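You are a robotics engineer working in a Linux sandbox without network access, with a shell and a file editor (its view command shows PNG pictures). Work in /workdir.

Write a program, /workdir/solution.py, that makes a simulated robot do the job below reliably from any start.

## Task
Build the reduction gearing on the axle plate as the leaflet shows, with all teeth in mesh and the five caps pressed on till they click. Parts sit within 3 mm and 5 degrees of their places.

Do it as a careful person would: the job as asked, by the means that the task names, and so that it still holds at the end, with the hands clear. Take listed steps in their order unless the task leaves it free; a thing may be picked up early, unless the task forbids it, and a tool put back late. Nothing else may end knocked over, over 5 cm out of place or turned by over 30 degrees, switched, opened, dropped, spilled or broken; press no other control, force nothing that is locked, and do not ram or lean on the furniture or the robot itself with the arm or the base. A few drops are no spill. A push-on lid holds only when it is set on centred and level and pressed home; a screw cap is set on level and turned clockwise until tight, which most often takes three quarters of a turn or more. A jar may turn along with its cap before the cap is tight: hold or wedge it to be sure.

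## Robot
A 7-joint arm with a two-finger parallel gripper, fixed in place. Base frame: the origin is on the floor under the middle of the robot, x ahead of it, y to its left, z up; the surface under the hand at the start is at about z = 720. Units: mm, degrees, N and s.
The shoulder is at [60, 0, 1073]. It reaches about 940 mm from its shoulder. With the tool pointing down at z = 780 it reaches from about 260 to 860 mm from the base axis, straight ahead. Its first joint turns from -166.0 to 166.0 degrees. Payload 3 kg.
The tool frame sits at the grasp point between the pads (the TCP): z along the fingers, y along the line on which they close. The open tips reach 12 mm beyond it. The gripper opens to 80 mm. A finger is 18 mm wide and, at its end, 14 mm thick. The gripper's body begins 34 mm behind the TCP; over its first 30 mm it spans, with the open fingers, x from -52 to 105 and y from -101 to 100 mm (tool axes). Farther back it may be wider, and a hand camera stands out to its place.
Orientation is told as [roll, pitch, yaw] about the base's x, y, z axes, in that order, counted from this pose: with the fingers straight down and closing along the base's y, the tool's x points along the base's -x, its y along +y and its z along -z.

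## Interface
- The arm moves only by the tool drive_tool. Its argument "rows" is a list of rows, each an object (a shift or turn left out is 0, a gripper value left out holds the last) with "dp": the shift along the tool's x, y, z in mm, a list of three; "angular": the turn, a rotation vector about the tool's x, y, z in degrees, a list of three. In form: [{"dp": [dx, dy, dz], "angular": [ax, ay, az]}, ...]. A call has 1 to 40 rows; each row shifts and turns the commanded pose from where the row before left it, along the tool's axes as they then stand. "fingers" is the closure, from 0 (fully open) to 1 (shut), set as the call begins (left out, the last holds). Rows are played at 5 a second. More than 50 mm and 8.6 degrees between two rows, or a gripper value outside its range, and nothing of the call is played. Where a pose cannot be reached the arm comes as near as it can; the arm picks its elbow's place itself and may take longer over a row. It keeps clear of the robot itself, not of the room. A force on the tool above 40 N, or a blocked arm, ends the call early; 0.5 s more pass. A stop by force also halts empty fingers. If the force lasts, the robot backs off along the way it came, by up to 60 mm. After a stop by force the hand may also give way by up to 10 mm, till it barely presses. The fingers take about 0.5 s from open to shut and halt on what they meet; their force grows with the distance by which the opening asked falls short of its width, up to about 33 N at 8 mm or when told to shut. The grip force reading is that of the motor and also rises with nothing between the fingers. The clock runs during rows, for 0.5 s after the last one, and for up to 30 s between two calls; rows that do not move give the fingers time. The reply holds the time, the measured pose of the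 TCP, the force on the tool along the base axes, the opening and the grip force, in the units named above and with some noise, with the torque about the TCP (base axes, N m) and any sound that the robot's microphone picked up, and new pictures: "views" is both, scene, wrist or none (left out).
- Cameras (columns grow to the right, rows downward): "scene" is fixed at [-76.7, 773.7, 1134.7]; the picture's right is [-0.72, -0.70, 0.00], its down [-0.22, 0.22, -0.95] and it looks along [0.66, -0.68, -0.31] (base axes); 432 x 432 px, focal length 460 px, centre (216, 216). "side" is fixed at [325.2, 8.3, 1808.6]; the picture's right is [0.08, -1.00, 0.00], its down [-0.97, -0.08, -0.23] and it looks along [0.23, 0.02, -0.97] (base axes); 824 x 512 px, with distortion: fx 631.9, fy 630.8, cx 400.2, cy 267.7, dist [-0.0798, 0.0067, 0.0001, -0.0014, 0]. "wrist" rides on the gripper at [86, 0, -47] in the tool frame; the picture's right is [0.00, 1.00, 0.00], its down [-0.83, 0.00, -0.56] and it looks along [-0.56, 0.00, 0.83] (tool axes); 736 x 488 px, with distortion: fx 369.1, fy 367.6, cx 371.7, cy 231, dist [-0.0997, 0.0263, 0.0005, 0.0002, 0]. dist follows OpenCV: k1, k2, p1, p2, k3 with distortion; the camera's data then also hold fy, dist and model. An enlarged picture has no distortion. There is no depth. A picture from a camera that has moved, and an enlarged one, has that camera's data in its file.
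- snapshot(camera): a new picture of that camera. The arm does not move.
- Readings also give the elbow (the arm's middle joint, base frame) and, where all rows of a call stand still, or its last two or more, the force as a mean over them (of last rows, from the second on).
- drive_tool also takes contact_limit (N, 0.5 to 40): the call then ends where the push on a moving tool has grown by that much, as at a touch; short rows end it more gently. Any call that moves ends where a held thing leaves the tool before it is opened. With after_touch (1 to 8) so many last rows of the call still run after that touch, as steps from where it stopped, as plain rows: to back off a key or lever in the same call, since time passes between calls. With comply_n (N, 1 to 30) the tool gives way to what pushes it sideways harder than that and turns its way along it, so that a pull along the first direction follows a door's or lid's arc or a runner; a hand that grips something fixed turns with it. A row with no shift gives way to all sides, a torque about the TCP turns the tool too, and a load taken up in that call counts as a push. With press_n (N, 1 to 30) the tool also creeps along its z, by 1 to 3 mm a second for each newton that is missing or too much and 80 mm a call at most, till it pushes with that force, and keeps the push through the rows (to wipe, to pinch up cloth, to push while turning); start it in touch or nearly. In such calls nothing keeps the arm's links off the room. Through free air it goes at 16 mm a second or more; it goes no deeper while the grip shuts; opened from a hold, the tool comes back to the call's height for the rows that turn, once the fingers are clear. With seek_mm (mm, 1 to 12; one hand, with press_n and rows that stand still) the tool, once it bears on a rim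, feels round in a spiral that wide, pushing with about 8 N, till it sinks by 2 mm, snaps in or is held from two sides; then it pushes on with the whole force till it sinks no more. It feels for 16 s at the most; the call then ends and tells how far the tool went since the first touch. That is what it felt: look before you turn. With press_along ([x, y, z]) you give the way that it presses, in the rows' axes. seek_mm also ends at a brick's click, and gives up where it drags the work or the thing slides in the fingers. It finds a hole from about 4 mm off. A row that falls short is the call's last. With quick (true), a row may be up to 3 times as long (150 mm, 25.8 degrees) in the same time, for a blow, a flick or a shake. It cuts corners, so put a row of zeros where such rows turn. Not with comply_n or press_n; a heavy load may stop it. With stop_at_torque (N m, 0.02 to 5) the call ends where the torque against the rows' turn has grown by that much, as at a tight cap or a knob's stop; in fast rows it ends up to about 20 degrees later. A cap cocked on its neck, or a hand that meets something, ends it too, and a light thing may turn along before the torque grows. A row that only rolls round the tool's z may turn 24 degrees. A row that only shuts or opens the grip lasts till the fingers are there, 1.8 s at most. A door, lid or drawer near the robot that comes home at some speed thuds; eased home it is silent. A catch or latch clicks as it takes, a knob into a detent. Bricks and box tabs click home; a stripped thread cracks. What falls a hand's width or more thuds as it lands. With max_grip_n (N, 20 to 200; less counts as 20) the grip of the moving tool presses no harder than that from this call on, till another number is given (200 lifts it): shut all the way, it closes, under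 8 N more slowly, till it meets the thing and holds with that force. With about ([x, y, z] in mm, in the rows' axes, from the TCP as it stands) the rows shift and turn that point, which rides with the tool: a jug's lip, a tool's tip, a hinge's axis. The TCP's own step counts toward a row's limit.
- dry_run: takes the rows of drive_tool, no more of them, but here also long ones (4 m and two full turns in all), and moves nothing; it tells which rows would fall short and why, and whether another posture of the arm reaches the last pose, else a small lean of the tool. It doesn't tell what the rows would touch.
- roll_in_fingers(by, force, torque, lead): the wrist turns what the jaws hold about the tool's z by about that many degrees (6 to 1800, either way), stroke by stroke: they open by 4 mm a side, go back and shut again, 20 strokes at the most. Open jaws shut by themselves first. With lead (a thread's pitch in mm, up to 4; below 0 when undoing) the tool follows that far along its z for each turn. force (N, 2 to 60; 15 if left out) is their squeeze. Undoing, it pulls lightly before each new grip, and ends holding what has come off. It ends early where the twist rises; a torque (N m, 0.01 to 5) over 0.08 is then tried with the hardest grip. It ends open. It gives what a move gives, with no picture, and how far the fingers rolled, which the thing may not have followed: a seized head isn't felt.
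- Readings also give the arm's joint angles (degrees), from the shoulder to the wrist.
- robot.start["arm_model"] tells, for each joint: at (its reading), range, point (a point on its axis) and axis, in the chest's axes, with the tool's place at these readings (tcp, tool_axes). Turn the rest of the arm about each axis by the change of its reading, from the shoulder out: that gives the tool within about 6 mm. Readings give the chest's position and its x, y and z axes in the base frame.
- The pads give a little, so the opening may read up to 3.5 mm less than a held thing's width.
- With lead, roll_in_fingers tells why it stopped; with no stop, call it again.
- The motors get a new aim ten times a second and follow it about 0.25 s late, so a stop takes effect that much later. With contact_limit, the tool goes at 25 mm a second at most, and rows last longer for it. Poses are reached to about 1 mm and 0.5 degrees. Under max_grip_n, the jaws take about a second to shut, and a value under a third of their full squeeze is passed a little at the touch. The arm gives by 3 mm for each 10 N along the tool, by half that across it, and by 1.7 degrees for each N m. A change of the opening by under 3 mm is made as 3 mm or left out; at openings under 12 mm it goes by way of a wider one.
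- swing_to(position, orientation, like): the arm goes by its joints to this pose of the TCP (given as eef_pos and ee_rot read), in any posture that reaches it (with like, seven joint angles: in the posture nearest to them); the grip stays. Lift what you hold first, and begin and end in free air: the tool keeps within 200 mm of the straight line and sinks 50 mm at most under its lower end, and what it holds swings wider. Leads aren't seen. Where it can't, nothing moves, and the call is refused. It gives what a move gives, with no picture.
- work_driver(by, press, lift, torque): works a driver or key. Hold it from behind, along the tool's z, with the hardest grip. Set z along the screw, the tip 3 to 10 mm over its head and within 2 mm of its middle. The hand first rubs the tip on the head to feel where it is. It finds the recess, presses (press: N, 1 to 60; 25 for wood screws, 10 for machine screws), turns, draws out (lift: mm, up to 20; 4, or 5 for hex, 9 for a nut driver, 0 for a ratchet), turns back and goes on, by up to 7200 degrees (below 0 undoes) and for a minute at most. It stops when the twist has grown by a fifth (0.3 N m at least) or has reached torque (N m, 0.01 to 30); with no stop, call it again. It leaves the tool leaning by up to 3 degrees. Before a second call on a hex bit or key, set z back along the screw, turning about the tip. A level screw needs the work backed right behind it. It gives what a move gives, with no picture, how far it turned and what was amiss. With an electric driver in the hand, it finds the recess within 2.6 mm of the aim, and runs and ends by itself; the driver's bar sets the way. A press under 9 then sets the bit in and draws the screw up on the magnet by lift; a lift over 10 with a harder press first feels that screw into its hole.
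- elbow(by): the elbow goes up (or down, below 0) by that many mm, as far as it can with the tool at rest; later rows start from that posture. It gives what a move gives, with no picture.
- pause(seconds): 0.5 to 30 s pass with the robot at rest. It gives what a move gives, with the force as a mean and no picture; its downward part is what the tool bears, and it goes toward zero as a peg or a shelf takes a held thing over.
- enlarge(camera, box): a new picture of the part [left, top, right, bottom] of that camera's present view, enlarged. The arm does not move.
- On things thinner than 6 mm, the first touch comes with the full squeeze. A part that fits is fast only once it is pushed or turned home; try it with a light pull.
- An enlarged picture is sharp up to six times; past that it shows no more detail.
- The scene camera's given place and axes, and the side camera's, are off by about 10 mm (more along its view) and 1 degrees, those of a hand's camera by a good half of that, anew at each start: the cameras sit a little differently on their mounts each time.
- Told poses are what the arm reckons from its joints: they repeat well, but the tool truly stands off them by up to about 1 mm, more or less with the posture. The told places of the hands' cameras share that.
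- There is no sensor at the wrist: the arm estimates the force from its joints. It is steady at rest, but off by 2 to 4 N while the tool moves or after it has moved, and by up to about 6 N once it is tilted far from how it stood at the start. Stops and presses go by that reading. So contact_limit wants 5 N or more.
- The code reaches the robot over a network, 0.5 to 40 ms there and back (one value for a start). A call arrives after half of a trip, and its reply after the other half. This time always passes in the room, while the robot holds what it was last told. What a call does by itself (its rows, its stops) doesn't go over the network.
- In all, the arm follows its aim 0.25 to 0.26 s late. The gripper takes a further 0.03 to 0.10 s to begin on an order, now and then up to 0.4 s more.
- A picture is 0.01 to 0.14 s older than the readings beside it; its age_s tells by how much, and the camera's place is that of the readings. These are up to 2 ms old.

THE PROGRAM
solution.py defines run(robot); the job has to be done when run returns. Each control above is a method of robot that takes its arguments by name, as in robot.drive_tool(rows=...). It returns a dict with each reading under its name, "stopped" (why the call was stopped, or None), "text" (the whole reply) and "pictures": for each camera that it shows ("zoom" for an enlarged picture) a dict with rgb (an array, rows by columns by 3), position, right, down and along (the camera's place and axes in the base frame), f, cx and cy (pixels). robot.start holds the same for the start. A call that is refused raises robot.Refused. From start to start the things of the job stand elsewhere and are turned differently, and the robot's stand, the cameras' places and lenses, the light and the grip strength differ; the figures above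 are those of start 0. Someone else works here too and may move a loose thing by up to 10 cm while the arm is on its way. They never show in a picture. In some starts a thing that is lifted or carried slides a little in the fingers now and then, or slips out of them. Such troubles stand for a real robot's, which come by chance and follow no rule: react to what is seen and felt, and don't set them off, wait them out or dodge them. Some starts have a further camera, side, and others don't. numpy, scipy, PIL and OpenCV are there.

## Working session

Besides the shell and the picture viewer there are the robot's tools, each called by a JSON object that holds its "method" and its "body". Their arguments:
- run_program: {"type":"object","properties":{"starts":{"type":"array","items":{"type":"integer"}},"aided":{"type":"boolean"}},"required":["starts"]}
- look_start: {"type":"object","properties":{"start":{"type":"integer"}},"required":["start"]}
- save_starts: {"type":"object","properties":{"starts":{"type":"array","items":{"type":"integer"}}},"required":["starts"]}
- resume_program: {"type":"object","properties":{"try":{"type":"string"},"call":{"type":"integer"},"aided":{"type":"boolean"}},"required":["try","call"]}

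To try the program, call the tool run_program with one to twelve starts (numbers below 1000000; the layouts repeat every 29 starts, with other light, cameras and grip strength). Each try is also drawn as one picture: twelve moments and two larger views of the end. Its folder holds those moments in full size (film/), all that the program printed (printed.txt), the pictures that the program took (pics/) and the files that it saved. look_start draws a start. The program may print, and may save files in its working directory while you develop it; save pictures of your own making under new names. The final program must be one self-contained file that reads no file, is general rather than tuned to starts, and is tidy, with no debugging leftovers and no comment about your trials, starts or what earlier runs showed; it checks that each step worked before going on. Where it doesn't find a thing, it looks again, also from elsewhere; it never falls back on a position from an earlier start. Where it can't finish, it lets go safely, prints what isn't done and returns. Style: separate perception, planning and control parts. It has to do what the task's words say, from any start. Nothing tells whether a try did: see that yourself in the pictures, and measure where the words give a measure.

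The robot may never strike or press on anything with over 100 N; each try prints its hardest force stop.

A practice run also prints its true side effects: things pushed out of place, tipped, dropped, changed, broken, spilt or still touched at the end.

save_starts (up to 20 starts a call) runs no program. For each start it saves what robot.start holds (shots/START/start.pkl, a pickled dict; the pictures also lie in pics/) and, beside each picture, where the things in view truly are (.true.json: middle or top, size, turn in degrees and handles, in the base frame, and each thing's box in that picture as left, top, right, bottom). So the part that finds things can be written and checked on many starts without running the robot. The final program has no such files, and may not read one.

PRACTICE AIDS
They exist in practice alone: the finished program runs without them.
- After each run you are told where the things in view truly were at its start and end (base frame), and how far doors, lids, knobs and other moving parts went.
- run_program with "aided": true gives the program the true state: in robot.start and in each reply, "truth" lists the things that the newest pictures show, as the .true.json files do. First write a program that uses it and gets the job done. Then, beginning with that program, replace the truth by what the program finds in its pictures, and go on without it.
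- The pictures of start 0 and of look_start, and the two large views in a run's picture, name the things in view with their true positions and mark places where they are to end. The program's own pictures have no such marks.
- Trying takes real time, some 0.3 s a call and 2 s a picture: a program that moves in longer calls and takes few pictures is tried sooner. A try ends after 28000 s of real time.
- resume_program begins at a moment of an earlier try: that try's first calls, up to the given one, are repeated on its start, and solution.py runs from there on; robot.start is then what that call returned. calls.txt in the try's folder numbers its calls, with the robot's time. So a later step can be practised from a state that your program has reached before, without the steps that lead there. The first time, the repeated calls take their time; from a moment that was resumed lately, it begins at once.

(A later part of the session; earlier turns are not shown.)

{"method": "resume_program", "body": {"try": "023_start61", "call": 249, "aided": true}}

```text
start 61: the program ran to its end; ended at 1242 s after 449 calls; force stops 0; side effects: none; picture: runs/024_start61/film.png
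truly, at the start (base frame, mm): axle plate middle [486.0, 275.0, 756.0], turned 1.0 degrees; short spacer middle [544.0, 130.0, 725.0], turned -127.0 degrees; short spacer middle [701.0, 273.0, 725.0], turned -19.0 degrees; medium spacer middle [642.0, 609.0, 729.0], turned 0.0 degrees; long spacer middle [501.0, 427.0, 733.0], turned 16.0 degrees; extra long spacer middle [437.0, 371.0, 737.0], turned -153.0 degrees; hand crank middle [811.0, 461.0, 749.0], turned 58.0 degrees; red gear middle [493.0, 146.0, 727.0], turned -180.0 degrees; yellow gear middle [754.0, -67.0, 727.0], turned -30.0 degrees; green gear middle [506.0, -45.0, 727.0], turned 131.0 degrees; blue gear middle [617.0, -200.0, 727.0], turned -117.0 degrees; axle cap middle [731.0, 375.0, 727.0], turned 124.0 degrees; axle cap middle [637.0, 75.0, 727.0], turned 126.0 degrees; axle cap middle [726.0, 204.0, 727.0], turned -128.0 degrees; axle cap middle [663.0, -117.0, 727.0], turned -112.0 degrees; axle cap middle [403.0, -5.0, 727.0], turned 73.0 degrees
truly, at the end (base frame, mm): axle plate middle [486.0, 275.0, 756.0], turned 1.0 degrees; short spacer middle [434.0, 267.0, 738.0], turned 4.0 degrees; short spacer middle [701.0, 273.0, 725.0], turned -19.0 degrees; medium spacer middle [642.0, 609.0, 729.0], turned 0.0 degrees; long spacer middle [501.0, 427.0, 733.0], turned 16.0 degrees; extra long spacer middle [437.0, 371.0, 737.0], turned -153.0 degrees; hand crank middle [811.0, 461.0, 749.0], turned 58.0 degrees; red gear middle [493.0, 146.0, 727.0], turned -180.0 degrees; yellow gear middle [754.0, -67.0, 727.0], turned -30.0 degrees; green gear middle [506.0, -45.0, 727.0], turned 131.0 degrees; blue gear middle [617.0, -200.0, 727.0], turned -117.0 degrees; axle cap middle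 [731.0, 375.0, 727.0], turned 124.0 degrees; axle cap middle [637.0, 75.0, 727.0], turned 126.0 degrees; axle cap middle [726.0, 204.0, 727.0], turned -128.0 degrees; axle cap middle [663.0, -117.0, 727.0], turned -112.0 degrees; axle cap middle [403.0, -5.0, 727.0], turned 73.0 degrees
END left 15 views 103 real 629 cpu 115 MB 584
```

```bash
cd /workdir && d=$(ls -d runs/024*); grep -v "realign\|^STEP" $d/out.txt | cut -c1-150 | tail -32
```

```text
#49 #50 inspect yellow 237 [698. 271. 731.] 2 ('short spacer', array([700.8, 272.9, 725.3]), 720.3, 0) 1.86
#51 #52 #53 inspect black 211 [ 630. -456.  746.] 3 ('axle cap', array([ 635.3, -465.5,  745.8]), 740.1, 9) 0.38
#54 #55 inspect black 199 [724. 203. 731.] 2 ('axle cap', array([726.2, 204.3, 726.3]), 720.5, 0) 1.84
#56 #57 inspect black 188 [729. 373. 730.] 2 ('axle cap', array([730.8, 374.6, 726.4]), 720.6, 0) 1.8
#58 #59 #60 inspect yellow 175 [ 379. -460.  745.] 3 ('short spacer', array([ 387.7, -478.7,  726.3]), 726.3, 90) 0.33
#61 #62 inspect yellow 167 [449. 266. 744.] 2 ('short spacer', array([449.4, 267.8, 738.2]), 733.2, 0) 1.7
#63 #64 inspect black 161 [ 662. -118.  730.] 2 ('axle cap', array([ 663. , -117.6,  726.2]), 720.4, 0) 1.83
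#65 #66 inspect black 150 [637.  74. 730.] 2 ('axle cap', array([637.7,  74.6, 726.3]), 720.5, 0) 1.91
#67 #68 inspect black 129 [403.  -6. 730.] 2 ('axle cap', array([403.7,  -5.6, 726. ]), 720.2, 0) 1.86
#69 #70 #71 plate [486.3 274.9 720. ] 1.12 0.5
  push [449. 268. 737.] [-3. 18.  0.] 40
   at [ 0.2 -0.5 -0. ]
#84 #85 #86 plate [486.3 275.  719.9] 1.11 0.56
#87 #88 #89 inspect yellow 259 [ 625. -450.  745.] 3 ('short spacer', array([ 637.2, -457. ,  721.5]), 716.8, 18) 0.35
#90 #91 inspect yellow 153 [447. 285. 742.] 2 ('short spacer', array([446.4, 285.3, 738.1]), 733.1, 0) 1.79
#92 #93 #94 plate [486.3 275.1 720. ] 1.08 0.54
  grasp False True 16.2 28 [ 5. -0. 17.] 12 2.8
#95   pregrasp [0.06 0.21 0.  ] -0.0 1.63
  grip 14.3 [-0.38 -0.42 -0.48]
  set down [ 476. -185.  735.] [  0.1 -10.   15.1] 2 0.0
#96   held [ 0.46 -0.18 -0.72] [ 0.1 -0.3  0. ] 0.95 14.3
   at [-0.2 -0.1 -0. ]
#97 #98 inspect yellow 282 [ 468. -182.  725.] 2 ('short spacer', array([ 468.3, -182. ,  724.9]), 719.9, 0) 1.88
  grasp True False 6.0 34 [ 0.   0.  13.8] 0 6.7
#99   pregrasp [-0.25 -0.05  0.  ] -0.0 1.94
  grip 15.3 [-0.06 -0.03 -0.3 ]
#100   held [ 0.32 -0.07  0.06] [-0.1 -0.2 -0. ] 0.99 15.3
#101   plate [-0.57 -0.06  0.15] 720.1 1.13 0.67
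  down [ 0.2 -0.3 -0.7] 14.2 16.9 [-0.5  0.2  0.5] 15.3
#102   plate [ 0.3  -0.02  0.21] 720.4 1.11 0.62
  seated [0.03 0.   0.69] 0.0 0.74
END left 15 views 103 real 629 cpu 115 MB 584
```

```bash
cd /workdir && cat build.py && wc -l src/*.py && cat src/a_geometry.py src/b_models.py
```

```text
import sys,glob
final='final' in sys.argv
out=''
for f in sorted(glob.glob('/workdir/src/?_*.py')):
    for l in open(f):
        if l.rstrip().endswith('# BUILD') or (final and l.rstrip().endswith('# DEBUG')): continue
        out+=l
if not final:
    out+=open('/workdir/dev/debug.py').read()
    for extra in sys.argv[1:]: out+=open(extra).read()
open('/workdir/solution.py','w').write(out); compile(out,'solution.py','exec'); print(len(out.split('\n')),'lines')
   242 src/a_geometry.py
   212 src/b_models.py
   344 src/c_vision.py
   433 src/d_finding.py
   443 src/e_planning.py
   124 src/f_control.py
   496 src/g_job.py
  2294 total
"""Builds the reduction gearing on the axle plate with the hand camera alone.

Parts of this file: geometry and models, perception, planning, control, and the job itself.
Units are mm, degrees and N. A pose is a 4 x 4 matrix; a part's own frame has its origin on
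the bore's axis at the part's underside, with z up the bore.
"""
from contextlib import suppress
from copy import copy
from dataclasses import dataclass, field, replace
from functools import cached_property
from itertools import combinations, product

import cv2
import numpy as np
from scipy import ndimage
from scipy.optimize import least_squares
from scipy.spatial import ConvexHull, KDTree
from scipy.spatial.transform import Rotation

# ======================================================================================
# Geometry and models
# ======================================================================================

TABLE_Z = 720.0
UP = np.array([0.0, 0.0, 1.0])
TOOL_DOWN = np.diag([-1.0, 1.0, -1.0, 1.0])


def shift(x=0.0, y=0.0, z=0.0):
    pose = np.eye(4)
    pose[:3, 3] = x, y, z
    return pose


def turn(x=0.0, y=0.0, z=0.0):
    """The rotation by a rotation vector in degrees."""
    pose = np.eye(4)
    pose[:3, :3] = cv2.Rodrigues(np.radians([x, y, z]))[0]
    return pose


def nudge(six):
    return shift(*six[:3]) @ turn(*six[3:6])


def inverse(pose):
    back = np.eye(4)
    back[:3, :3] = pose[:3, :3].T
    back[:3, 3] = -pose[:3, :3].T @ pose[:3, 3]
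    return back


def apply(pose, points):
    return np.asarray(points, float) @ pose[:3, :3].T + pose[:3, 3]


def place_of(pose):
    return pose[:3, 3].copy()


def mean_pose(poses):
    mean = np.mean(poses, axis=0)
    left, _, right = np.linalg.svd(mean[:3, :3])
    mean[:3, :3] = left @ right
    return mean


def bearing(vector):
    return float(np.degrees(np.arctan2(vector[1], vector[0])))


def yaw_of(pose):
    return bearing(pose[:3, 1]) - 90.0


def tilt_of(pose):
    return float(np.degrees(np.arccos(np.clip(pose[2, 2], -1, 1))))


def wrap(angle, period=360.0):
    return (angle + period / 2) % period - period / 2


def flat_distance(a, b):
    return float(np.hypot(a[0] - b[0], a[1] - b[1]))


def thinned(points, step):
    return points[np.unique(np.rint(points / step), axis=0, return_index=True)[1]]


def circle(radius, count=48):
    angles = np.arange(count) * 2 * np.pi / count
    return radius * np.c_[np.cos(angles), np.sin(angles)]


def subdivide(corners, step):
    """The closed polygon with further corners set in, at most a step apart."""
    corners = np.asarray(corners, float)
    return np.vstack([np.linspace(a, b, int(np.ceil(np.linalg.norm(b - a) / step)), endpoint=False)
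                      for a, b in zip(corners, np.roll(corners, -1, axis=0))])


def rectangle(length, width, step):
    return subdivide(np.array([(1, 1), (-1, 1), (-1, -1), (1, -1)]) * (length / 2, width / 2), step)


def toothed(teeth):
    """The outline of a module 2 gear that has a tooth on its x axis."""
    flank = [(teeth - 2.62, 1.62), (teeth - 0.7, 1.56), (teeth + 0.6, 1.24), (teeth + 1.93, 0.53)]
    tooth = [(r, -half / r) for r, half in flank] + [(r, half / r) for r, half in flank[::-1]]
    polar = np.array([(r, a + 2 * np.pi * k / teeth) for k in range(teeth) for r, a in tooth])
    return polar[:, :1] * np.c_[np.cos(polar[:, 1]), np.sin(polar[:, 1])]


def convex_pieces(outline):
    """Corner numbers of the convex pieces of an outline: itself, or a gear's core and teeth."""
    numbers = np.arange(len(outline))
    outline = outline.astype(np.float32)
    if cv2.contourArea(outline) > 0.98 * cv2.contourArea(cv2.convexHull(outline)):
        return [numbers]
    teeth = numbers.reshape(-1, 8)
    return list(teeth) + [teeth[:, [0, -1]].ravel()]


def rim(outline, z, centre=(0.0, 0.0)):
    """Edge samples (point and direction, six numbers a row) along a level outline."""
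    along = np.roll(outline, -1, axis=0) - outline
    level = np.zeros((len(outline), 1))
    return np.hstack([outline + along / 2 + centre, level + z,
                      along / np.linalg.norm(along, axis=1, keepdims=True), level])


class Prism:
    """An upright solid whose outline is star-shaped about its centre.

    A tinted one has its part's colour; one that isn't sharp stands for a rounding and shows only in silhouette.
    """

    def __init__(self, outline, low, high, centre=(0.0, 0.0), tinted=True, sharp=True):
        self.outline, self.low, self.high, self.centre = outline, low, high, np.array(centre, float)
        self.tinted, self.sharp = tinted, sharp
        fine = subdivide(outline, 0.4)
        self.radii = np.interp(np.linspace(-np.pi, np.pi, 1441), np.arctan2(fine[:, 1], fine[:, 0]),
                               np.hypot(*fine.T), period=2 * np.pi)
        self.radius = float(self.radii.max())
        self.round = self.radii.min() > 0.95 * self.radius
        self.rims = np.vstack([rim(outline, z, centre) for z in (low, high)])
        self.corners = np.vstack([np.c_[outline + centre, np.full(len(outline), z)] for z in (low, high)])
        self.pieces = [np.r_[piece, piece + len(outline)] for piece in convex_pieces(outline)]

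    def contains(self, points, skin=0.08):
        x, y, z = points[..., 0] - self.centre[0], points[..., 1] - self.centre[1], points[..., 2]
        inside = (z > self.low + skin) & (z < self.high - skin) & (x * x + y * y < self.radius ** 2)
        x, y = x[inside], y[inside]
        index = np.rint((np.arctan2(y, x) + np.pi) * 720 / np.pi).astype(int)
        inside[inside] = np.hypot(x, y) < self.radii[index] - skin
        return inside

    def flanks(self, eye):
        """Edge samples on the two lines along which a round prism turns away from the eye."""
        towards = eye[:2] - self.centre
        distance = np.linalg.norm(towards)
        if not (self.round and self.sharp) or distance <= self.radius:
            return np.zeros((0, 6))
        angles = np.arctan2(towards[1], towards[0]) + np.arccos(self.radius / distance) * np.array([-1, 1])
        feet = self.centre + self.radius * np.c_[np.cos(angles), np.sin(angles)]
        heights = np.arange(self.low + 1.0, self.high - 0.5, 1.5)
        return np.array([(*foot, z, 0, 0, 1) for foot in feet for z in heights]).reshape(-1, 6)

    def surface(self):
        """Points on its wall and, unless it is wide enough to count as a floor, on its faces."""
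        wall = subdivide(self.outline, 2.0)
        rings = [(1.0, z) for z in np.linspace(self.high, self.low, int((self.high - self.low) / 2.5) + 2)]
        if self.radius < 50:
            rings += product(np.arange(0, 1, 2.5 / self.radius), (self.high, self.low))
        return np.vstack([np.c_[wall * size + self.centre, np.full(len(wall), z)] for size, z in rings])


class Shape:
    """A rigid thing made of prisms, with further edges (marks) such as the mouth of a bore."""

    SIGHT_STEPS = np.r_[np.arange(0.3, 12, 0.5), np.arange(12, 90, 2.0)]

    def __init__(self, prisms, marks=()):
        self.prisms = prisms
        self.fixed_edges = np.vstack([prism.rims for prism in prisms if prism.sharp] + list(marks))
        self.soft_edges = np.vstack([np.zeros((0, 6))] + [prism.rims for prism in prisms if not prism.sharp])
        corners = self.fixed_edges[:, :3]
        self.middle = (corners.min(axis=0) + corners.max(axis=0)) / 2
        self.radius = float(np.linalg.norm(corners - self.middle, axis=1).max())

    @cached_property
    def surface(self):
        return thinned(np.vstack([prism.surface() for prism in self.prisms]), 2.0)

    @cached_property
    def centre_of_mass(self):
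        volumes = [cv2.contourArea(prism.outline.astype(np.float32)) * (prism.high - prism.low) for prism in self.prisms]
        return np.average([prism.corners.mean(axis=0) for prism in self.prisms], axis=0, weights=volumes)

    @cached_property
    def rests(self):
        """The directions that can point down while it rests on a level floor."""
        faces = ConvexHull(np.vstack([prism.corners for prism in self.prisms]) - self.centre_of_mass).equations
        feet = -faces[:, :3] * faces[:, 3:]
        return thinned(faces[(feet @ faces[:, :3].T + faces[:, 3]).max(axis=1) < 1e-3, :3], 0.05)

    def hides(self, points, eye):
        """Which of the points this shape hides from the eye."""
        sight = eye - points
        sight /= np.linalg.norm(sight, axis=1, keepdims=True)
        near = np.linalg.norm(np.cross(self.middle - points, sight), axis=1) < self.radius + 3
        trail = points[near, None] + sight[near, None] * self.SIGHT_STEPS[:, None]
        hidden = np.zeros(len(points), bool)
        for prism in self.prisms:
            hidden[near] |= prism.contains(trail).any(axis=1)
        return hidden

    def edges_seen_from(self, eye):
        soft = self.soft_edges[:, :3]
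        silhouette = self.soft_edges[~self.hides(soft, 2 * soft - eye)]
        edges = np.vstack([self.fixed_edges, silhouette] + [prism.flanks(eye) for prism in self.prisms])
        return edges[~self.hides(edges[:, :3], eye)]


class Group:
    """Shapes, each with its pose, that are fitted as one. Screens only hide them."""

    def __init__(self, members, screens=(), middle=None):
        self.members, self.screens = list(members), list(screens)
        self.middle = apply(members[0][1], members[0][0].middle) if middle is None else middle

    def edges_seen_from(self, eye):
        edges = []
        for shape, pose in self.members:
            own = shape.edges_seen_from(apply(inverse(pose), eye))
            edges.append(np.hstack([apply(pose, own[:, :3]), own[:, 3:] @ pose[:3, :3].T]))
        edges = np.vstack(edges)
        for shape, pose in self.members + self.screens:
            edges = edges[~shape.hides(apply(inverse(pose), edges[:, :3]), apply(inverse(pose), eye))]
        return edges
from a_geometry import *  # BUILD


@dataclass(frozen=True, eq=False)
class Waist:
    """A stretch along the z axis of a frame in a part, on which the pads can close along the listed directions."""
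    low: float
    high: float
    width: float
    directions: range = range(0, 360, 10)
    frame: np.ndarray = field(default_factory=shift)


def faces(radius, length):
    """The waist that a cylinder offers between its two ends."""
    return Waist(2 - radius, radius - 2, length, range(90, 360, 180), shift(z=length / 2) @ turn(x=90))


@dataclass(frozen=True, eq=False)
class Kind:
    """A sort of part. It is mounted by its first waist; period is the turn after which it looks the same."""
    name: str
    tint: str
    shape: Shape
    height: float
    waists: tuple
    teeth: int = 0
    period: float = 0.0
    reversible: bool = False

    @property
    def lump(self):
        """About how many cells the lump has as which it shows from afar."""
        return 0.15 * len(self.shape.surface) ** 1.25


PINION_TEETH = 12


def spacer_kind(name, length):
    shape = Shape([Prism(circle(8), 0.6, length - 0.6), Prism(circle(7.4), 0, length)],
                  [rim(circle(4.2, 24), z) for z in (0, length)])
    return Kind(f"{name} spacer", "yellow", shape, length, (Waist(0, length, 16), faces(8, length)), reversible=True)


def gear_kind(tint, teeth):
    shape = Shape([Prism(toothed(teeth), 0, 6), Prism(toothed(PINION_TEETH), 6, 15)],
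                  [rim(circle(3.2, 24), z) for z in (0, 15)])
    waists = (Waist(6, 15, 27.3, range(15, 360, 30)), Waist(0, 6, 2 * teeth + 3.8))
    return Kind(f"{tint} gear", tint, shape, 15, waists, teeth, 360 / np.gcd(teeth, PINION_TEETH))


def crank_kind():
    ends = np.vstack([circle(9, 28) + (16, 0), circle(7, 24) - (16, 0)]).astype(np.float32)
    lever = subdivide(cv2.convexHull(ends)[:, 0], 2.2)
    shape = Shape([Prism(toothed(PINION_TEETH), 0, 9), Prism(circle(8), 9, 33), Prism(lever, 33, 39, (-16, 0)),
                   Prism(circle(6, 24), 42, 56, (-32, 0), tinted=False),
                   Prism(circle(4, 12), 39, 58, (-32, 0), tinted=False, sharp=False)],
                  [rim(circle(3.2, 24), z) for z in (0, 39)])
    waists = (Waist(22, 39, 18, range(90, 360, 180)), Waist(42, 56, 12, frame=shift(-32)), Waist(9, 33, 16))
    return Kind("hand crank", "black", shape, 39, waists, PINION_TEETH, 360)


def cap_kind():
    shape = Shape([Prism(circle(7.5), 0, 11.6), Prism(circle(6.2), 11.6, 12.7, sharp=False),
                   Prism(circle(4, 24), 12.7, 13.6, sharp=False)], [rim(circle(3.2, 24), 0), rim(circle(7.5), 8.3)])
    return Kind("axle cap", "black", shape, 14, (Waist(0, 12, 15), faces(7.5, 14)))


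SHORT, MEDIUM, LONG, EXTRA_LONG = (spacer_kind(*entry) for entry in
                                   (("short", 10), ("medium", 18), ("long", 26), ("extra long", 34)))
GEARS = [gear_kind(*entry) for entry in (("red", 20), ("yellow", 22), ("green", 24), ("blue", 26))]
CRANK, CAP = crank_kind(), cap_kind()
KINDS = [SHORT, MEDIUM, LONG, EXTRA_LONG, *GEARS, CRANK, CAP]

# The leaflet's steps: which part goes on which axle.
STEPS = ([(kind, axle) for axle, kind in enumerate((SHORT, SHORT, MEDIUM, LONG, EXTRA_LONG))]
         + [(kind, axle) for axle, kind in enumerate(GEARS, start=1)] + [(CRANK, 0)]
         + [(CAP, axle) for axle in range(5)])

# Plate, board and leaflet have their origins on the table: under the middle, or at the middle of the foot.
PLATE_SIZE, BOARD_SIZE = (220, 110, 12), (208, 108, 6)
AXLE_TIPS = np.array([(-52, -7, 72), (-22.55, 6.74, 48), (8.72, -7.85, 56), (41.8, 7.58, 64), (76.7, -8.69, 72)])
FIRST_SEAT, CAP_DEPTH = 13.0, 9.0
PEGS = list(product((-75, -5, 65), (-30, 26)))
LEAFLET_SIZE, LEAFLET_SLOPE = (323, 420), 55.0

SLAB = Shape([Prism(rectangle(*PLATE_SIZE[:2], 4), 0, PLATE_SIZE[2])])
AXLES = Shape([Prism(circle(3, 16), PLATE_SIZE[2], z - 1.5, (x, y)) for x, y, z in AXLE_TIPS]
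              + [Prism(circle(1.8, 16), z - 1.5, z, (x, y), sharp=False) for x, y, z in AXLE_TIPS],
              [rim(circle(1.8, 12), z, (x, y)) for x, y, z in AXLE_TIPS])
BOARD = Shape([Prism(rectangle(*BOARD_SIZE[:2], 4), 0, BOARD_SIZE[2])])
BOARD_PEGS = Shape([Prism(circle(2.7, 12), 6, 30 if peg == PEGS[-1] else 16, peg) for peg in PEGS])
SHEET = Shape([Prism(rectangle(*LEAFLET_SIZE, 8), -0.3, 0, (LEAFLET_SIZE[0] / 2, 0))])

# The hand behind the fingers, as boxes (lowest and highest corner) in the tool's frame.
HAND_BOXES = np.array([[(-22, -101, -100), (22, 101, -34)], [(-52, -45, -100), (0, 45, -44)],
                       [(0, -25, -100), (98, 25, -51)], [(0, -25, -105), (111, 25, -68)],
                       [(-52, -52, -270), (52, 52, -100)]], float)
PAD_HALF_WIDTH, PAD_BACK, PAD_TIP, FULL_OPENING = 9.0, -6.5, 12.0, 80.0


def finger_boxes(opening):
    """The two fingers as boxes in the tool's frame."""
    finger = np.array([[(-9, 0, PAD_BACK), (9, 14, PAD_TIP)], [(-10, 4, -14), (10, 20, PAD_BACK)],
                       [(-11, 8, -35), (11, 27, -14)]]) + (0, opening / 2, 0)
    return np.vstack([finger, np.sort(finger * (1, -1, 1), axis=1)])


def grown(boxes, margin):
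    return boxes + np.multiply([[-1], [1]], margin)


def box_corners(boxes):
    return boxes[:, list(product((0, 1), repeat=3)), (0, 1, 2)]


def leaving_distance(boxes, points, directions):
    """How far each point has to go along its direction to have all boxes behind it."""
    steps = 1 / (np.atleast_2d(directions).T + 1e-9)
    starts, farthest = np.ascontiguousarray(points.T) * steps, np.full(len(points), -np.inf)
    for low, high in boxes[..., None] * steps:
        enter, leave = (np.minimum(low, high) - starts).max(axis=0), (np.maximum(low, high) - starts).min(axis=0)
        np.maximum(farthest, leave, out=farthest, where=enter < leave)
    return farthest


@dataclass(eq=False)
class Part:
    kind: Kind
    pose: np.ndarray

    @property
    def middle(self):
        return apply(self.pose, self.kind.shape.middle)

    @property
    def points(self):
        return apply(self.pose, self.kind.shape.surface)


@dataclass(eq=False)
class Blob:
    """A lump of one colour that is not yet known as a part."""
    tint: str
    points: np.ndarray

    @property
    def middle(self):
        return self.points.mean(axis=0)


def points_of(things):
    return np.vstack([np.zeros((0, 3))] + [thing.points for thing in things])


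@dataclass
class World:
    """Where things are. The poses of mounted parts, listed for each axle, are in the plate's frame."""
    plate: np.ndarray = None
    board: np.ndarray = None
    leaflet: np.ndarray = None
    loose: list = field(default_factory=list)
    blobs: list = field(default_factory=list)
    stacks: list = field(default_factory=lambda: [[] for _ in AXLE_TIPS])

    def assembly(self):
        """The shapes on the plate, with their poses in its frame."""
        return [(SLAB, np.eye(4)), (AXLES, np.eye(4))] + [(part.kind.shape, part.pose)
                                                           for stack in self.stacks for part in stack]

    def mounted(self):
        return [Part(part.kind, self.plate @ part.pose) for stack in self.stacks for part in stack]

    def gearing(self, other_than=None):
        """Points on the mounted gears, but for one of that colour."""
        return points_of(part for part in self.mounted() if part.kind in GEARS and part.kind.tint != other_than)

    def furniture(self):
        """The shapes that aren't parts, with their poses."""
        things = [(SLAB, self.plate), (AXLES, self.plate), (BOARD, self.board), (BOARD_PEGS, self.board)]
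        if self.leaflet is not None:
            things.append((SHEET, self.leaflet @ turn(y=-LEAFLET_SLOPE)))
        return [(shape, pose) for shape, pose in things if pose is not None]

    def obstacles(self, without=None):
        """Points on all that stands up from the floors, and along the floors' edges."""
        things = points_of(thing for thing in self.loose + self.blobs + self.mounted() if thing is not without)
        return np.vstack([things] + [apply(pose, shape.surface) for shape, pose in self.furniture()])

    def on_plate(self, thing, margin=0.0):
        return (np.abs(apply(inverse(self.plate), thing.middle)[:2]) < np.divide(PLATE_SIZE[:2], 2) + margin).all()

    def floor(self, points, margin=0.0):
        """The height of the table, the board, the plate or the leaflet under each point."""
        height = np.zeros(np.shape(points)[:-1])
        for pose, size in ((self.board, BOARD_SIZE), (self.plate, PLATE_SIZE)):
            if pose is not None:
                local = np.abs(apply(inverse(pose), points))
                over = (local[..., 0] < size[0] / 2 + margin) & (local[..., 1] < size[1] / 2 + margin)
                height = np.maximum(height, over * size[2])
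        if self.leaflet is not None:
            local = apply(inverse(self.leaflet), points)
            over = np.abs(local[..., 1]) < LEAFLET_SIZE[1] / 2 + margin
            height = np.maximum(height, over * (local[..., 0] + margin) * np.tan(np.radians(LEAFLET_SLOPE)))
        return TABLE_Z + height

    def seat(self, kind, axle):
        """The pose in the plate's frame at which the next part on this axle is home."""
        x, y, tip = AXLE_TIPS[axle]
        stacked = FIRST_SEAT + sum(part.kind.height for part in self.stacks[axle])
        return shift(x, y, tip - CAP_DEPTH if kind is CAP else stacked)
```

```bash
cd /workdir && cat src/c_vision.py
```

```text
from b_models import *  # BUILD
# ======================================================================================
# Perception: pictures, and fitting models to them
# ======================================================================================

FAR = 1e4


class Lens:
    """What is learnt about the hand camera: its place on the tool and its colour cast."""

    def __init__(self, picture, tool):
        self.told_mounts = []
        self.white = np.ones(3)
        self.mount = inverse(tool) @ self.told_pose(picture)
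        self.doubt, self.calibrated = 12.0, False

    @staticmethod
    def told_pose(picture):
        pose = shift(*picture["position"])
        axes = np.array([picture["right"], picture["down"], picture["along"]]).T
        pose[:3, :3] = Rotation.from_matrix(axes).as_matrix()
        return pose

    def tool_pose(self, picture, reading):
        """The tool's pose as the mean of its reading and of what the camera's told place implies."""
        told = self.told_pose(picture)
        self.told_mounts.append(inverse(reading) @ told)
        return mean_pose([reading, told @ inverse(mean_pose(self.told_mounts))])

    def learn_white(self, views):
        """Takes the bare table, which fills most of the upper half of these views, as grey."""
        pixels = np.vstack([view.smooth[:len(view.smooth) // 2:4, ::4].reshape(-1, 3) for view in views])
        self.white = np.median(pixels / (pixels.mean(axis=1, keepdims=True) + 1e-3), axis=0)


class View:
    """A picture of the hand camera, whole or enlarged, with all that relates it to the room."""

    def __init__(self, picture, tool, opening, lens, enlarged=False):
        self.rgb = np.ascontiguousarray(picture["rgb"], np.uint8)
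        self.smooth = cv2.GaussianBlur(self.rgb.astype(np.float32), (0, 0), 0.8)
        self.size = np.array(self.rgb.shape[1::-1])
        self.focal = np.array([picture["f"], picture.get("fy", picture["f"])], float)
        self.centre = np.array([picture["cx"], picture["cy"]]) - 0.5
        self.distortion = np.array(picture.get("dist", np.zeros(5)), float)
        self.tool, self.hand, self.lens, self.enlarged = tool, finger_boxes(opening), lens, enlarged

    @property
    def camera(self):
        return self.tool @ self.lens.mount

    def pixels(self, points):
        """Where points that are given in the camera's frame lie in the picture."""
        depth = np.maximum(points[..., 2], 1.0)
        x, y = points[..., 0] / depth, points[..., 1] / depth
        if self.distortion.any():
            k1, k2, p1, p2, k3 = self.distortion
            r2 = np.minimum(x * x + y * y, 3.0)
            gain = 1 + r2 * (k1 + r2 * (k2 + r2 * k3))
            x, y = (x * gain + 2 * p1 * x * y + p2 * (r2 + 2 * x * x),
                    y * gain + 2 * p2 * x * y + p1 * (r2 + 2 * y * y))
        return np.stack([x, y], axis=-1) * self.focal + self.centre

    def project(self, points):
        return self.pixels(apply(inverse(self.camera), points))

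    def rays(self, pixels):
        matrix = np.array([[self.focal[0], 0, self.centre[0]], [0, self.focal[1], self.centre[1]], [0, 0, 1]])
        flat = cv2.undistortPointsIter(np.array(pixels, float).reshape(-1, 1, 2), matrix, self.distortion,
                                       None, None, (3, 30, 1e-6)).reshape(-1, 2)
        return np.c_[flat, np.ones(len(flat))] @ self.camera[:3, :3].T

    def on_level(self, pixels, z):
        """The points at height z that these pixels show."""
        eye, rays = place_of(self.camera), self.rays(pixels)
        return eye + rays * ((z - eye[2]) / np.minimum(rays[:, 2:], -0.02))

    def scale_at(self, point):
        """Pixels for each mm at this point."""
        return self.focal[0] / max(self.depth_of(point), 20.0)

    def frames(self, pixels, border=4):
        return ((pixels > border) & (pixels < self.size - 1 - border)).all(axis=-1)

    def fingers_hide(self, points, margin):
        """Which of the points, given in the camera's frame, lie behind a finger."""
        points = apply(self.lens.mount, points)
        return leaving_distance(grown(self.hand, margin), points, place_of(self.lens.mount) - points) > 0

    def hand_mask(self):
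        mask = np.zeros(self.rgb.shape[:2], np.uint8)
        for corners in box_corners(grown(self.hand, self.lens.doubt)):
            pixels = self.pixels(apply(inverse(self.lens.mount), corners)).clip(-2e4, 2e4)
            cv2.fillConvexPoly(mask, cv2.convexHull(pixels.astype(np.int32)), 1)
        return mask > 0

    def depth_of(self, points):
        return apply(inverse(self.camera), points)[..., 2]

    def depths(self, points, margin):
        """For each pixel, the depth of the nearest of the points that show within margin mm of it."""
        nearest = np.full(self.rgb.shape[:2], FAR, np.float32)
        points = points[self.frames(self.project(points), 0)]
        if not len(points):
            return nearest
        columns, rows = np.rint(self.project(points)).astype(int).T
        np.minimum.at(nearest, (rows, columns), self.depth_of(points))
        side = 2 * round(margin * self.scale_at(points.mean(axis=0))) + 1
        return cv2.erode(nearest, cv2.getStructuringElement(cv2.MORPH_ELLIPSE, (side, side)))

    def covered_by(self, points, margin):
        return self.depths(points, margin) < FAR

    @cached_property
    def features(self):
        grey = cv2.cvtColor(self.rgb, cv2.COLOR_RGB2GRAY)
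        return cv2.SIFT_create(1500).detectAndCompute(grey, (~self.hand_mask()).astype(np.uint8))

    @cached_property
    def relief(self):
        """The picture with its dark shades spread, so that edges show in them as well."""
        return 20 * np.sqrt(self.smooth + 4)

    @cached_property
    def balanced(self):
        """The picture with the table's colour and brightness brought to one."""
        colours = cv2.GaussianBlur(self.smooth, (0, 0), 0.6) / self.lens.white.astype(np.float32)
        return colours / np.float32(np.percentile(colours[::4, ::4, 1], 70) + 1e-3)

    @cached_property
    def tints(self):
        """For each colour that the things have, where the picture shows it."""
        hue, saturation, value = cv2.split(cv2.cvtColor(self.balanced, cv2.COLOR_RGB2HSV))
        chroma = saturation * value
        vivid = (saturation > 0.3) & (chroma > 0.09)
        warm = (hue > 18) & (hue < 68)
        return {
            "red": vivid & ((hue < 16) | (hue > 335)),
            "yellow": warm & (chroma > 0.1) & (saturation > 0.6),
            "green": vivid & (hue > 100) & (hue < 175),
            "blue": vivid & (saturation > 0.4) & (hue > 205) & (hue < 255),
            "wood": warm & (saturation > 0.17) & (saturation <= 0.6) & (value > 0.4),
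            "black": (value < 0.38) & (chroma < 0.1),
            "dusky": (value < 0.58) & (chroma < 0.12),
            "drab": (value < 0.75) & (chroma < 0.07 + 0.27 * value),
        }

    def mask(self, tint, world):
        """Where a part's colour shows. Its paler shades don't count in front of a slab that has them too."""
        mask = self.tints[tint]
        if tint == "yellow":
            return mask | (self.tints["wood"] & ~self.slab_mask(BOARD, world.board))
        if tint == "black":
            mask = self.without_shadows(mask | (self.tints["dusky"] & ~self.slab_mask(SLAB, world.plate)))
            return np.where(self.covered_by(world.gearing(), 1.3), self.tints["drab"], mask)
        return mask

    def slab_mask(self, slab, pose):
        mask = np.zeros(self.rgb.shape[:2], np.uint8)
        if pose is not None:
            hull = cv2.convexHull(self.project(apply(pose, slab.surface)).clip(-2e4, 2e4).astype(np.int32))
            cv2.polylines(cv2.fillConvexPoly(mask, hull, 1), [hull], True, 1, 12 if self.enlarged else 6)
        return mask > 0

    def without_shadows(self, dark):
        """In an enlarged picture, what is black is darker, bluer or more sharply bordered than its shadow."""
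        if not self.enlarged:
            return dark
        red, green, blue = cv2.split(cv2.GaussianBlur(self.balanced, (0, 0), 1.5))
        core = ndimage.binary_erosion((green < 0.16) | (dark & (blue + 0.02 > 1.07 * (red + 0.02))), iterations=2)
        core |= ndimage.binary_erosion(dark) & (cv2.dilate(blue, np.ones((7, 7))) > np.maximum(1.4 * blue, 0.6))
        return cv2.watershed((0.75 * self.relief).astype(np.uint8), np.where(dark, 2 * core, 1).astype(np.int32)) == 2


def sample(image, pixels):
    pixels = pixels.astype(np.float32)
    return cv2.remap(image, pixels[..., 0], pixels[..., 1], cv2.INTER_LINEAR, borderMode=cv2.BORDER_REPLICATE)


def edge_pixels(view, edges, poses):
    """Where edge samples lie in the picture and how they run, at one or many poses in the camera's frame."""
    turns, places = np.swapaxes(poses[..., :3, :3], -1, -2), poses[..., None, :3, 3]
    pixels = view.pixels(edges[:, :3] @ turns + places)
    along = view.pixels((edges[:, :3] + 0.1 * edges[:, 3:]) @ turns + places) - pixels
    return pixels, along / (np.linalg.norm(along, axis=-1, keepdims=True) + 1e-12)


def visible_edges(view, shape, pose):
    """The edge samples of a shape, at this pose in the camera's frame, that the view can show."""
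    edges = shape.edges_seen_from(place_of(inverse(pose)))
    seen = apply(pose, edges[:, :3])
    return edges[(seen[:, 2] > 20) & view.frames(view.pixels(seen)) & ~view.fingers_hide(seen, 0.5)]


def best_by_edges(views, shape, poses, tolerance):
    """Of many similar poses, the one at which the shape's edges meet the most contrast."""
    poses = np.array(poses)
    evidence = np.zeros(len(poses))
    for view in views:
        seen = inverse(view.camera) @ poses
        edges = visible_edges(view, shape, seen[len(seen) // 2])
        if len(edges):
            stride = len(edges) // 400 + 1
            pixels, along = edge_pixels(view, edges[::stride], seen)
            across = along[..., ::-1] * (1, -1) * max(1.0, tolerance * view.scale_at(place_of(poses[0])))
            contrast = np.linalg.norm(sample(view.relief, pixels + across) - sample(view.relief, pixels - across), axis=2)
            evidence += stride * (contrast / (contrast + 25)).sum(axis=1)
    return poses[np.argmax(evidence)]


class EdgeMatch:
    """For each visible edge sample of a shape, the picture's edge that lies across from it."""

    def __init__(self, view, shape, pose, reach):
        """pose is the shape's in the camera's frame; edges are sought up to reach mm away."""
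        edges = visible_edges(view, shape, pose)
        self.view, self.points = view, edges[:, :3]
        self.scale = view.focal[0] / apply(pose, self.points)[:, 2]
        pixels, along = edge_pixels(view, edges, pose)
        self.normals = along[:, ::-1] * (1, -1)
        self.found, self.weights = pixels, np.zeros(0)
        if len(edges):
            offsets, self.weights = self.seek(pixels, along, int(max(3, reach * np.median(self.scale))))
            self.found = pixels + self.normals * offsets[:, None]

    def seek(self, pixels, along, span):
        steps = np.arange(-span - 2, span + 3)
        line = pixels[:, None] + self.normals[:, None] * steps[:, None]
        profile = sum(sample(self.view.relief, line + k * along[:, None]) for k in (-1.5, 0, 1.5)) / 3
        slope = np.linalg.norm(profile[:, 2:] - profile[:, :-2], axis=2) / 2
        inner = slope[:, 1:-1]
        peaks = (inner >= slope[:, 2:]) & (inner > slope[:, :-2])
        best = np.argmax(np.sqrt(inner) * peaks * np.exp(-0.7 * (steps[2:-2] / span) ** 2), axis=1)
        rows = np.arange(len(best))
        before, top, after = (slope[rows, best + k] for k in range(3))
        fine = (0.5 * (before - after) / np.minimum(before - 2 * top + after, -1e-6)).clip(-0.5, 0.5)
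        return steps[2:-2][best] + fine, ((top - 1.5) / 5).clip(0, 1) * peaks[rows, best]

    def misses(self, pose):
        """By how many pixels the shape's edges miss those of the picture at this pose."""
        return ((self.view.pixels(apply(pose, self.points)) - self.found) * self.normals).sum(axis=1)


def moved(pose, six, pivot=(0.0, 0.0, 0.0)):
    """The pose shifted and turned in the axes in which it is given, about a point of its own."""
    centre = apply(pose, pivot)
    return shift(*centre) @ nudge(six) @ shift(*-centre) @ pose


def refine_pose(views, shape, pose, reaches, spread):
    """Fits a shape's pose so that its edges fall on those of the pictures.

    spread tells how far it may be off in each of its three shifts and three turns. Gives the pose
    and its support: the share of the visible edges that the pictures bear out.
    """
    six, stiffness = np.zeros(6), 1 / np.square(np.maximum(spread, 1e-3))
    backs = [inverse(view.camera) for view in views]
    for reach in reaches:
        matches = [EdgeMatch(view, shape, back @ moved(pose, six, shape.middle), reach) for view, back in zip(views, backs)]
        strength = np.concatenate([match.weights for match in matches])
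        scale = np.concatenate([match.scale for match in matches])
        if len(strength) < 8:
            return pose, 0.0

        def misses(trial):
            posed = moved(pose, trial, shape.middle)
            return np.concatenate([match.misses(back @ posed) for match, back in zip(matches, backs)])

        tolerance = np.maximum(0.5, reach * scale / 4)
        miss = misses(six)
        slopes = np.array([(misses(six + step) - miss) * 1e3 for step in np.eye(6) * 1e-3]).T
        for leniency in (3, 2, 1, 1, 1):
            weights = strength / (1 + (miss / (tolerance * leniency)) ** 2) ** 2 / (3 * tolerance) ** 2
            step = -np.linalg.solve(slopes.T @ (slopes * weights[:, None]) + np.diag(stiffness),
                                    slopes.T @ (weights * miss) + stiffness * six)
            six, miss = six + step, miss + slopes @ step
    return moved(pose, six, shape.middle), float(np.mean(strength * (np.abs(miss) < np.maximum(0.8, 0.3 * scale))))


class Outline:
    """The patch of one colour around a point of a view, with which silhouettes are compared."""

    SCALE = 3.0

    def __init__(self, view, mask, unknown, point, radius):
        self.view, self.back = view, inverse(view.camera)
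        self.factor = self.SCALE / view.scale_at(point)
        side = int(2 * radius * self.SCALE)
        self.origin = view.project(point) * self.factor - side / 2
        warp = np.c_[np.eye(2) * self.factor, -self.origin]
        self.known = cv2.warpAffine((~(unknown | view.hand_mask())).astype(np.float32), warp, (side, side))
        self.mask = cv2.warpAffine(mask.astype(np.float32), warp, (side, side)) * self.known

    def draw(self, shape, pose):
        """The silhouette of the shape's coloured prisms, and where it can be compared with the patch."""
        coloured, other = np.zeros((2, *self.mask.shape), np.uint8)
        for prism in shape.prisms:
            pixels = self.view.pixels(apply(self.back @ pose, prism.corners)) * self.factor - self.origin
            pixels = np.rint(pixels.clip(-2e3, 2e3) * 16).astype(np.int32)
            for piece in prism.pieces:
                cv2.fillConvexPoly(coloured if prism.tinted else other, cv2.convexHull(pixels[piece]), 1, cv2.LINE_8, 4)
        return coloured, self.known * (1 - other * coloured)

    def shrunk(self, image, pixel):
        side = max(8, int(len(image) / (pixel * self.SCALE)))
        return cv2.resize(image.astype(np.float32), (side, side), interpolation=cv2.INTER_AREA)

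    def difference(self, shape, pose, blur):
        drawn, known = self.draw(shape, pose)
        return cv2.GaussianBlur(self.shrunk((drawn - self.mask) * known, blur), (0, 0), 1.0).ravel() * blur

    def overlap(self, shape, pose):
        """The most that the silhouette, shifted a little, covers of the patch, less what it covers beside it."""
        drawn = self.shrunk(self.draw(shape, pose)[0], 1.0)[8:-8, 8:-8]
        return float(cv2.matchTemplate(self.shrunk(2 * self.mask - self.known, 1.0), drawn, cv2.TM_CCORR).max())

    def agreement(self, shape, pose):
        """Near 1 where the colour fills the silhouette and ends at its border."""
        drawn, known = self.draw(shape, pose)
        around = cv2.dilate(drawn, cv2.getStructuringElement(cv2.MORPH_ELLIPSE, (9, 9))) - drawn
        border = cv2.erode(drawn, np.ones((3, 3))) - cv2.erode(drawn, np.ones((7, 7)))

        def filled(region):
            return float((self.mask * known * region).sum() / ((known * region).sum() + 10))

        return min(filled(border), filled(drawn) + 0.08) - filled(around)


def fit_outline(outlines, shape, pose, spread, blurs):
    """The pose near this one whose silhouettes cover the patches best; what has no spread stays."""
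    spread = np.array(spread, float)
    free = np.flatnonzero(spread)
    steps = np.diag([0.7, 0.7, 0.7, 3.0, 3.0, 3.0])[free]
    six, stiffness = np.zeros(6), 1 / spread[free] ** 2
    for blur in blurs:
        def gap(trial):
            posed = moved(pose, trial, shape.middle)
            return np.concatenate([outline.difference(shape, posed, blur) for outline in outlines])

        slopes = np.array([(gap(six + step) - gap(six - step)) / (2 * step.sum()) for step in steps]).T
        step = np.linalg.solve(slopes.T @ slopes + np.diag(stiffness + 1e-3), slopes.T @ gap(six) + stiffness * six[free])
        six[free] -= step / max(1.0, np.abs(step / steps.sum(axis=1)).max() / 8)
    return moved(pose, six, shape.middle)
```

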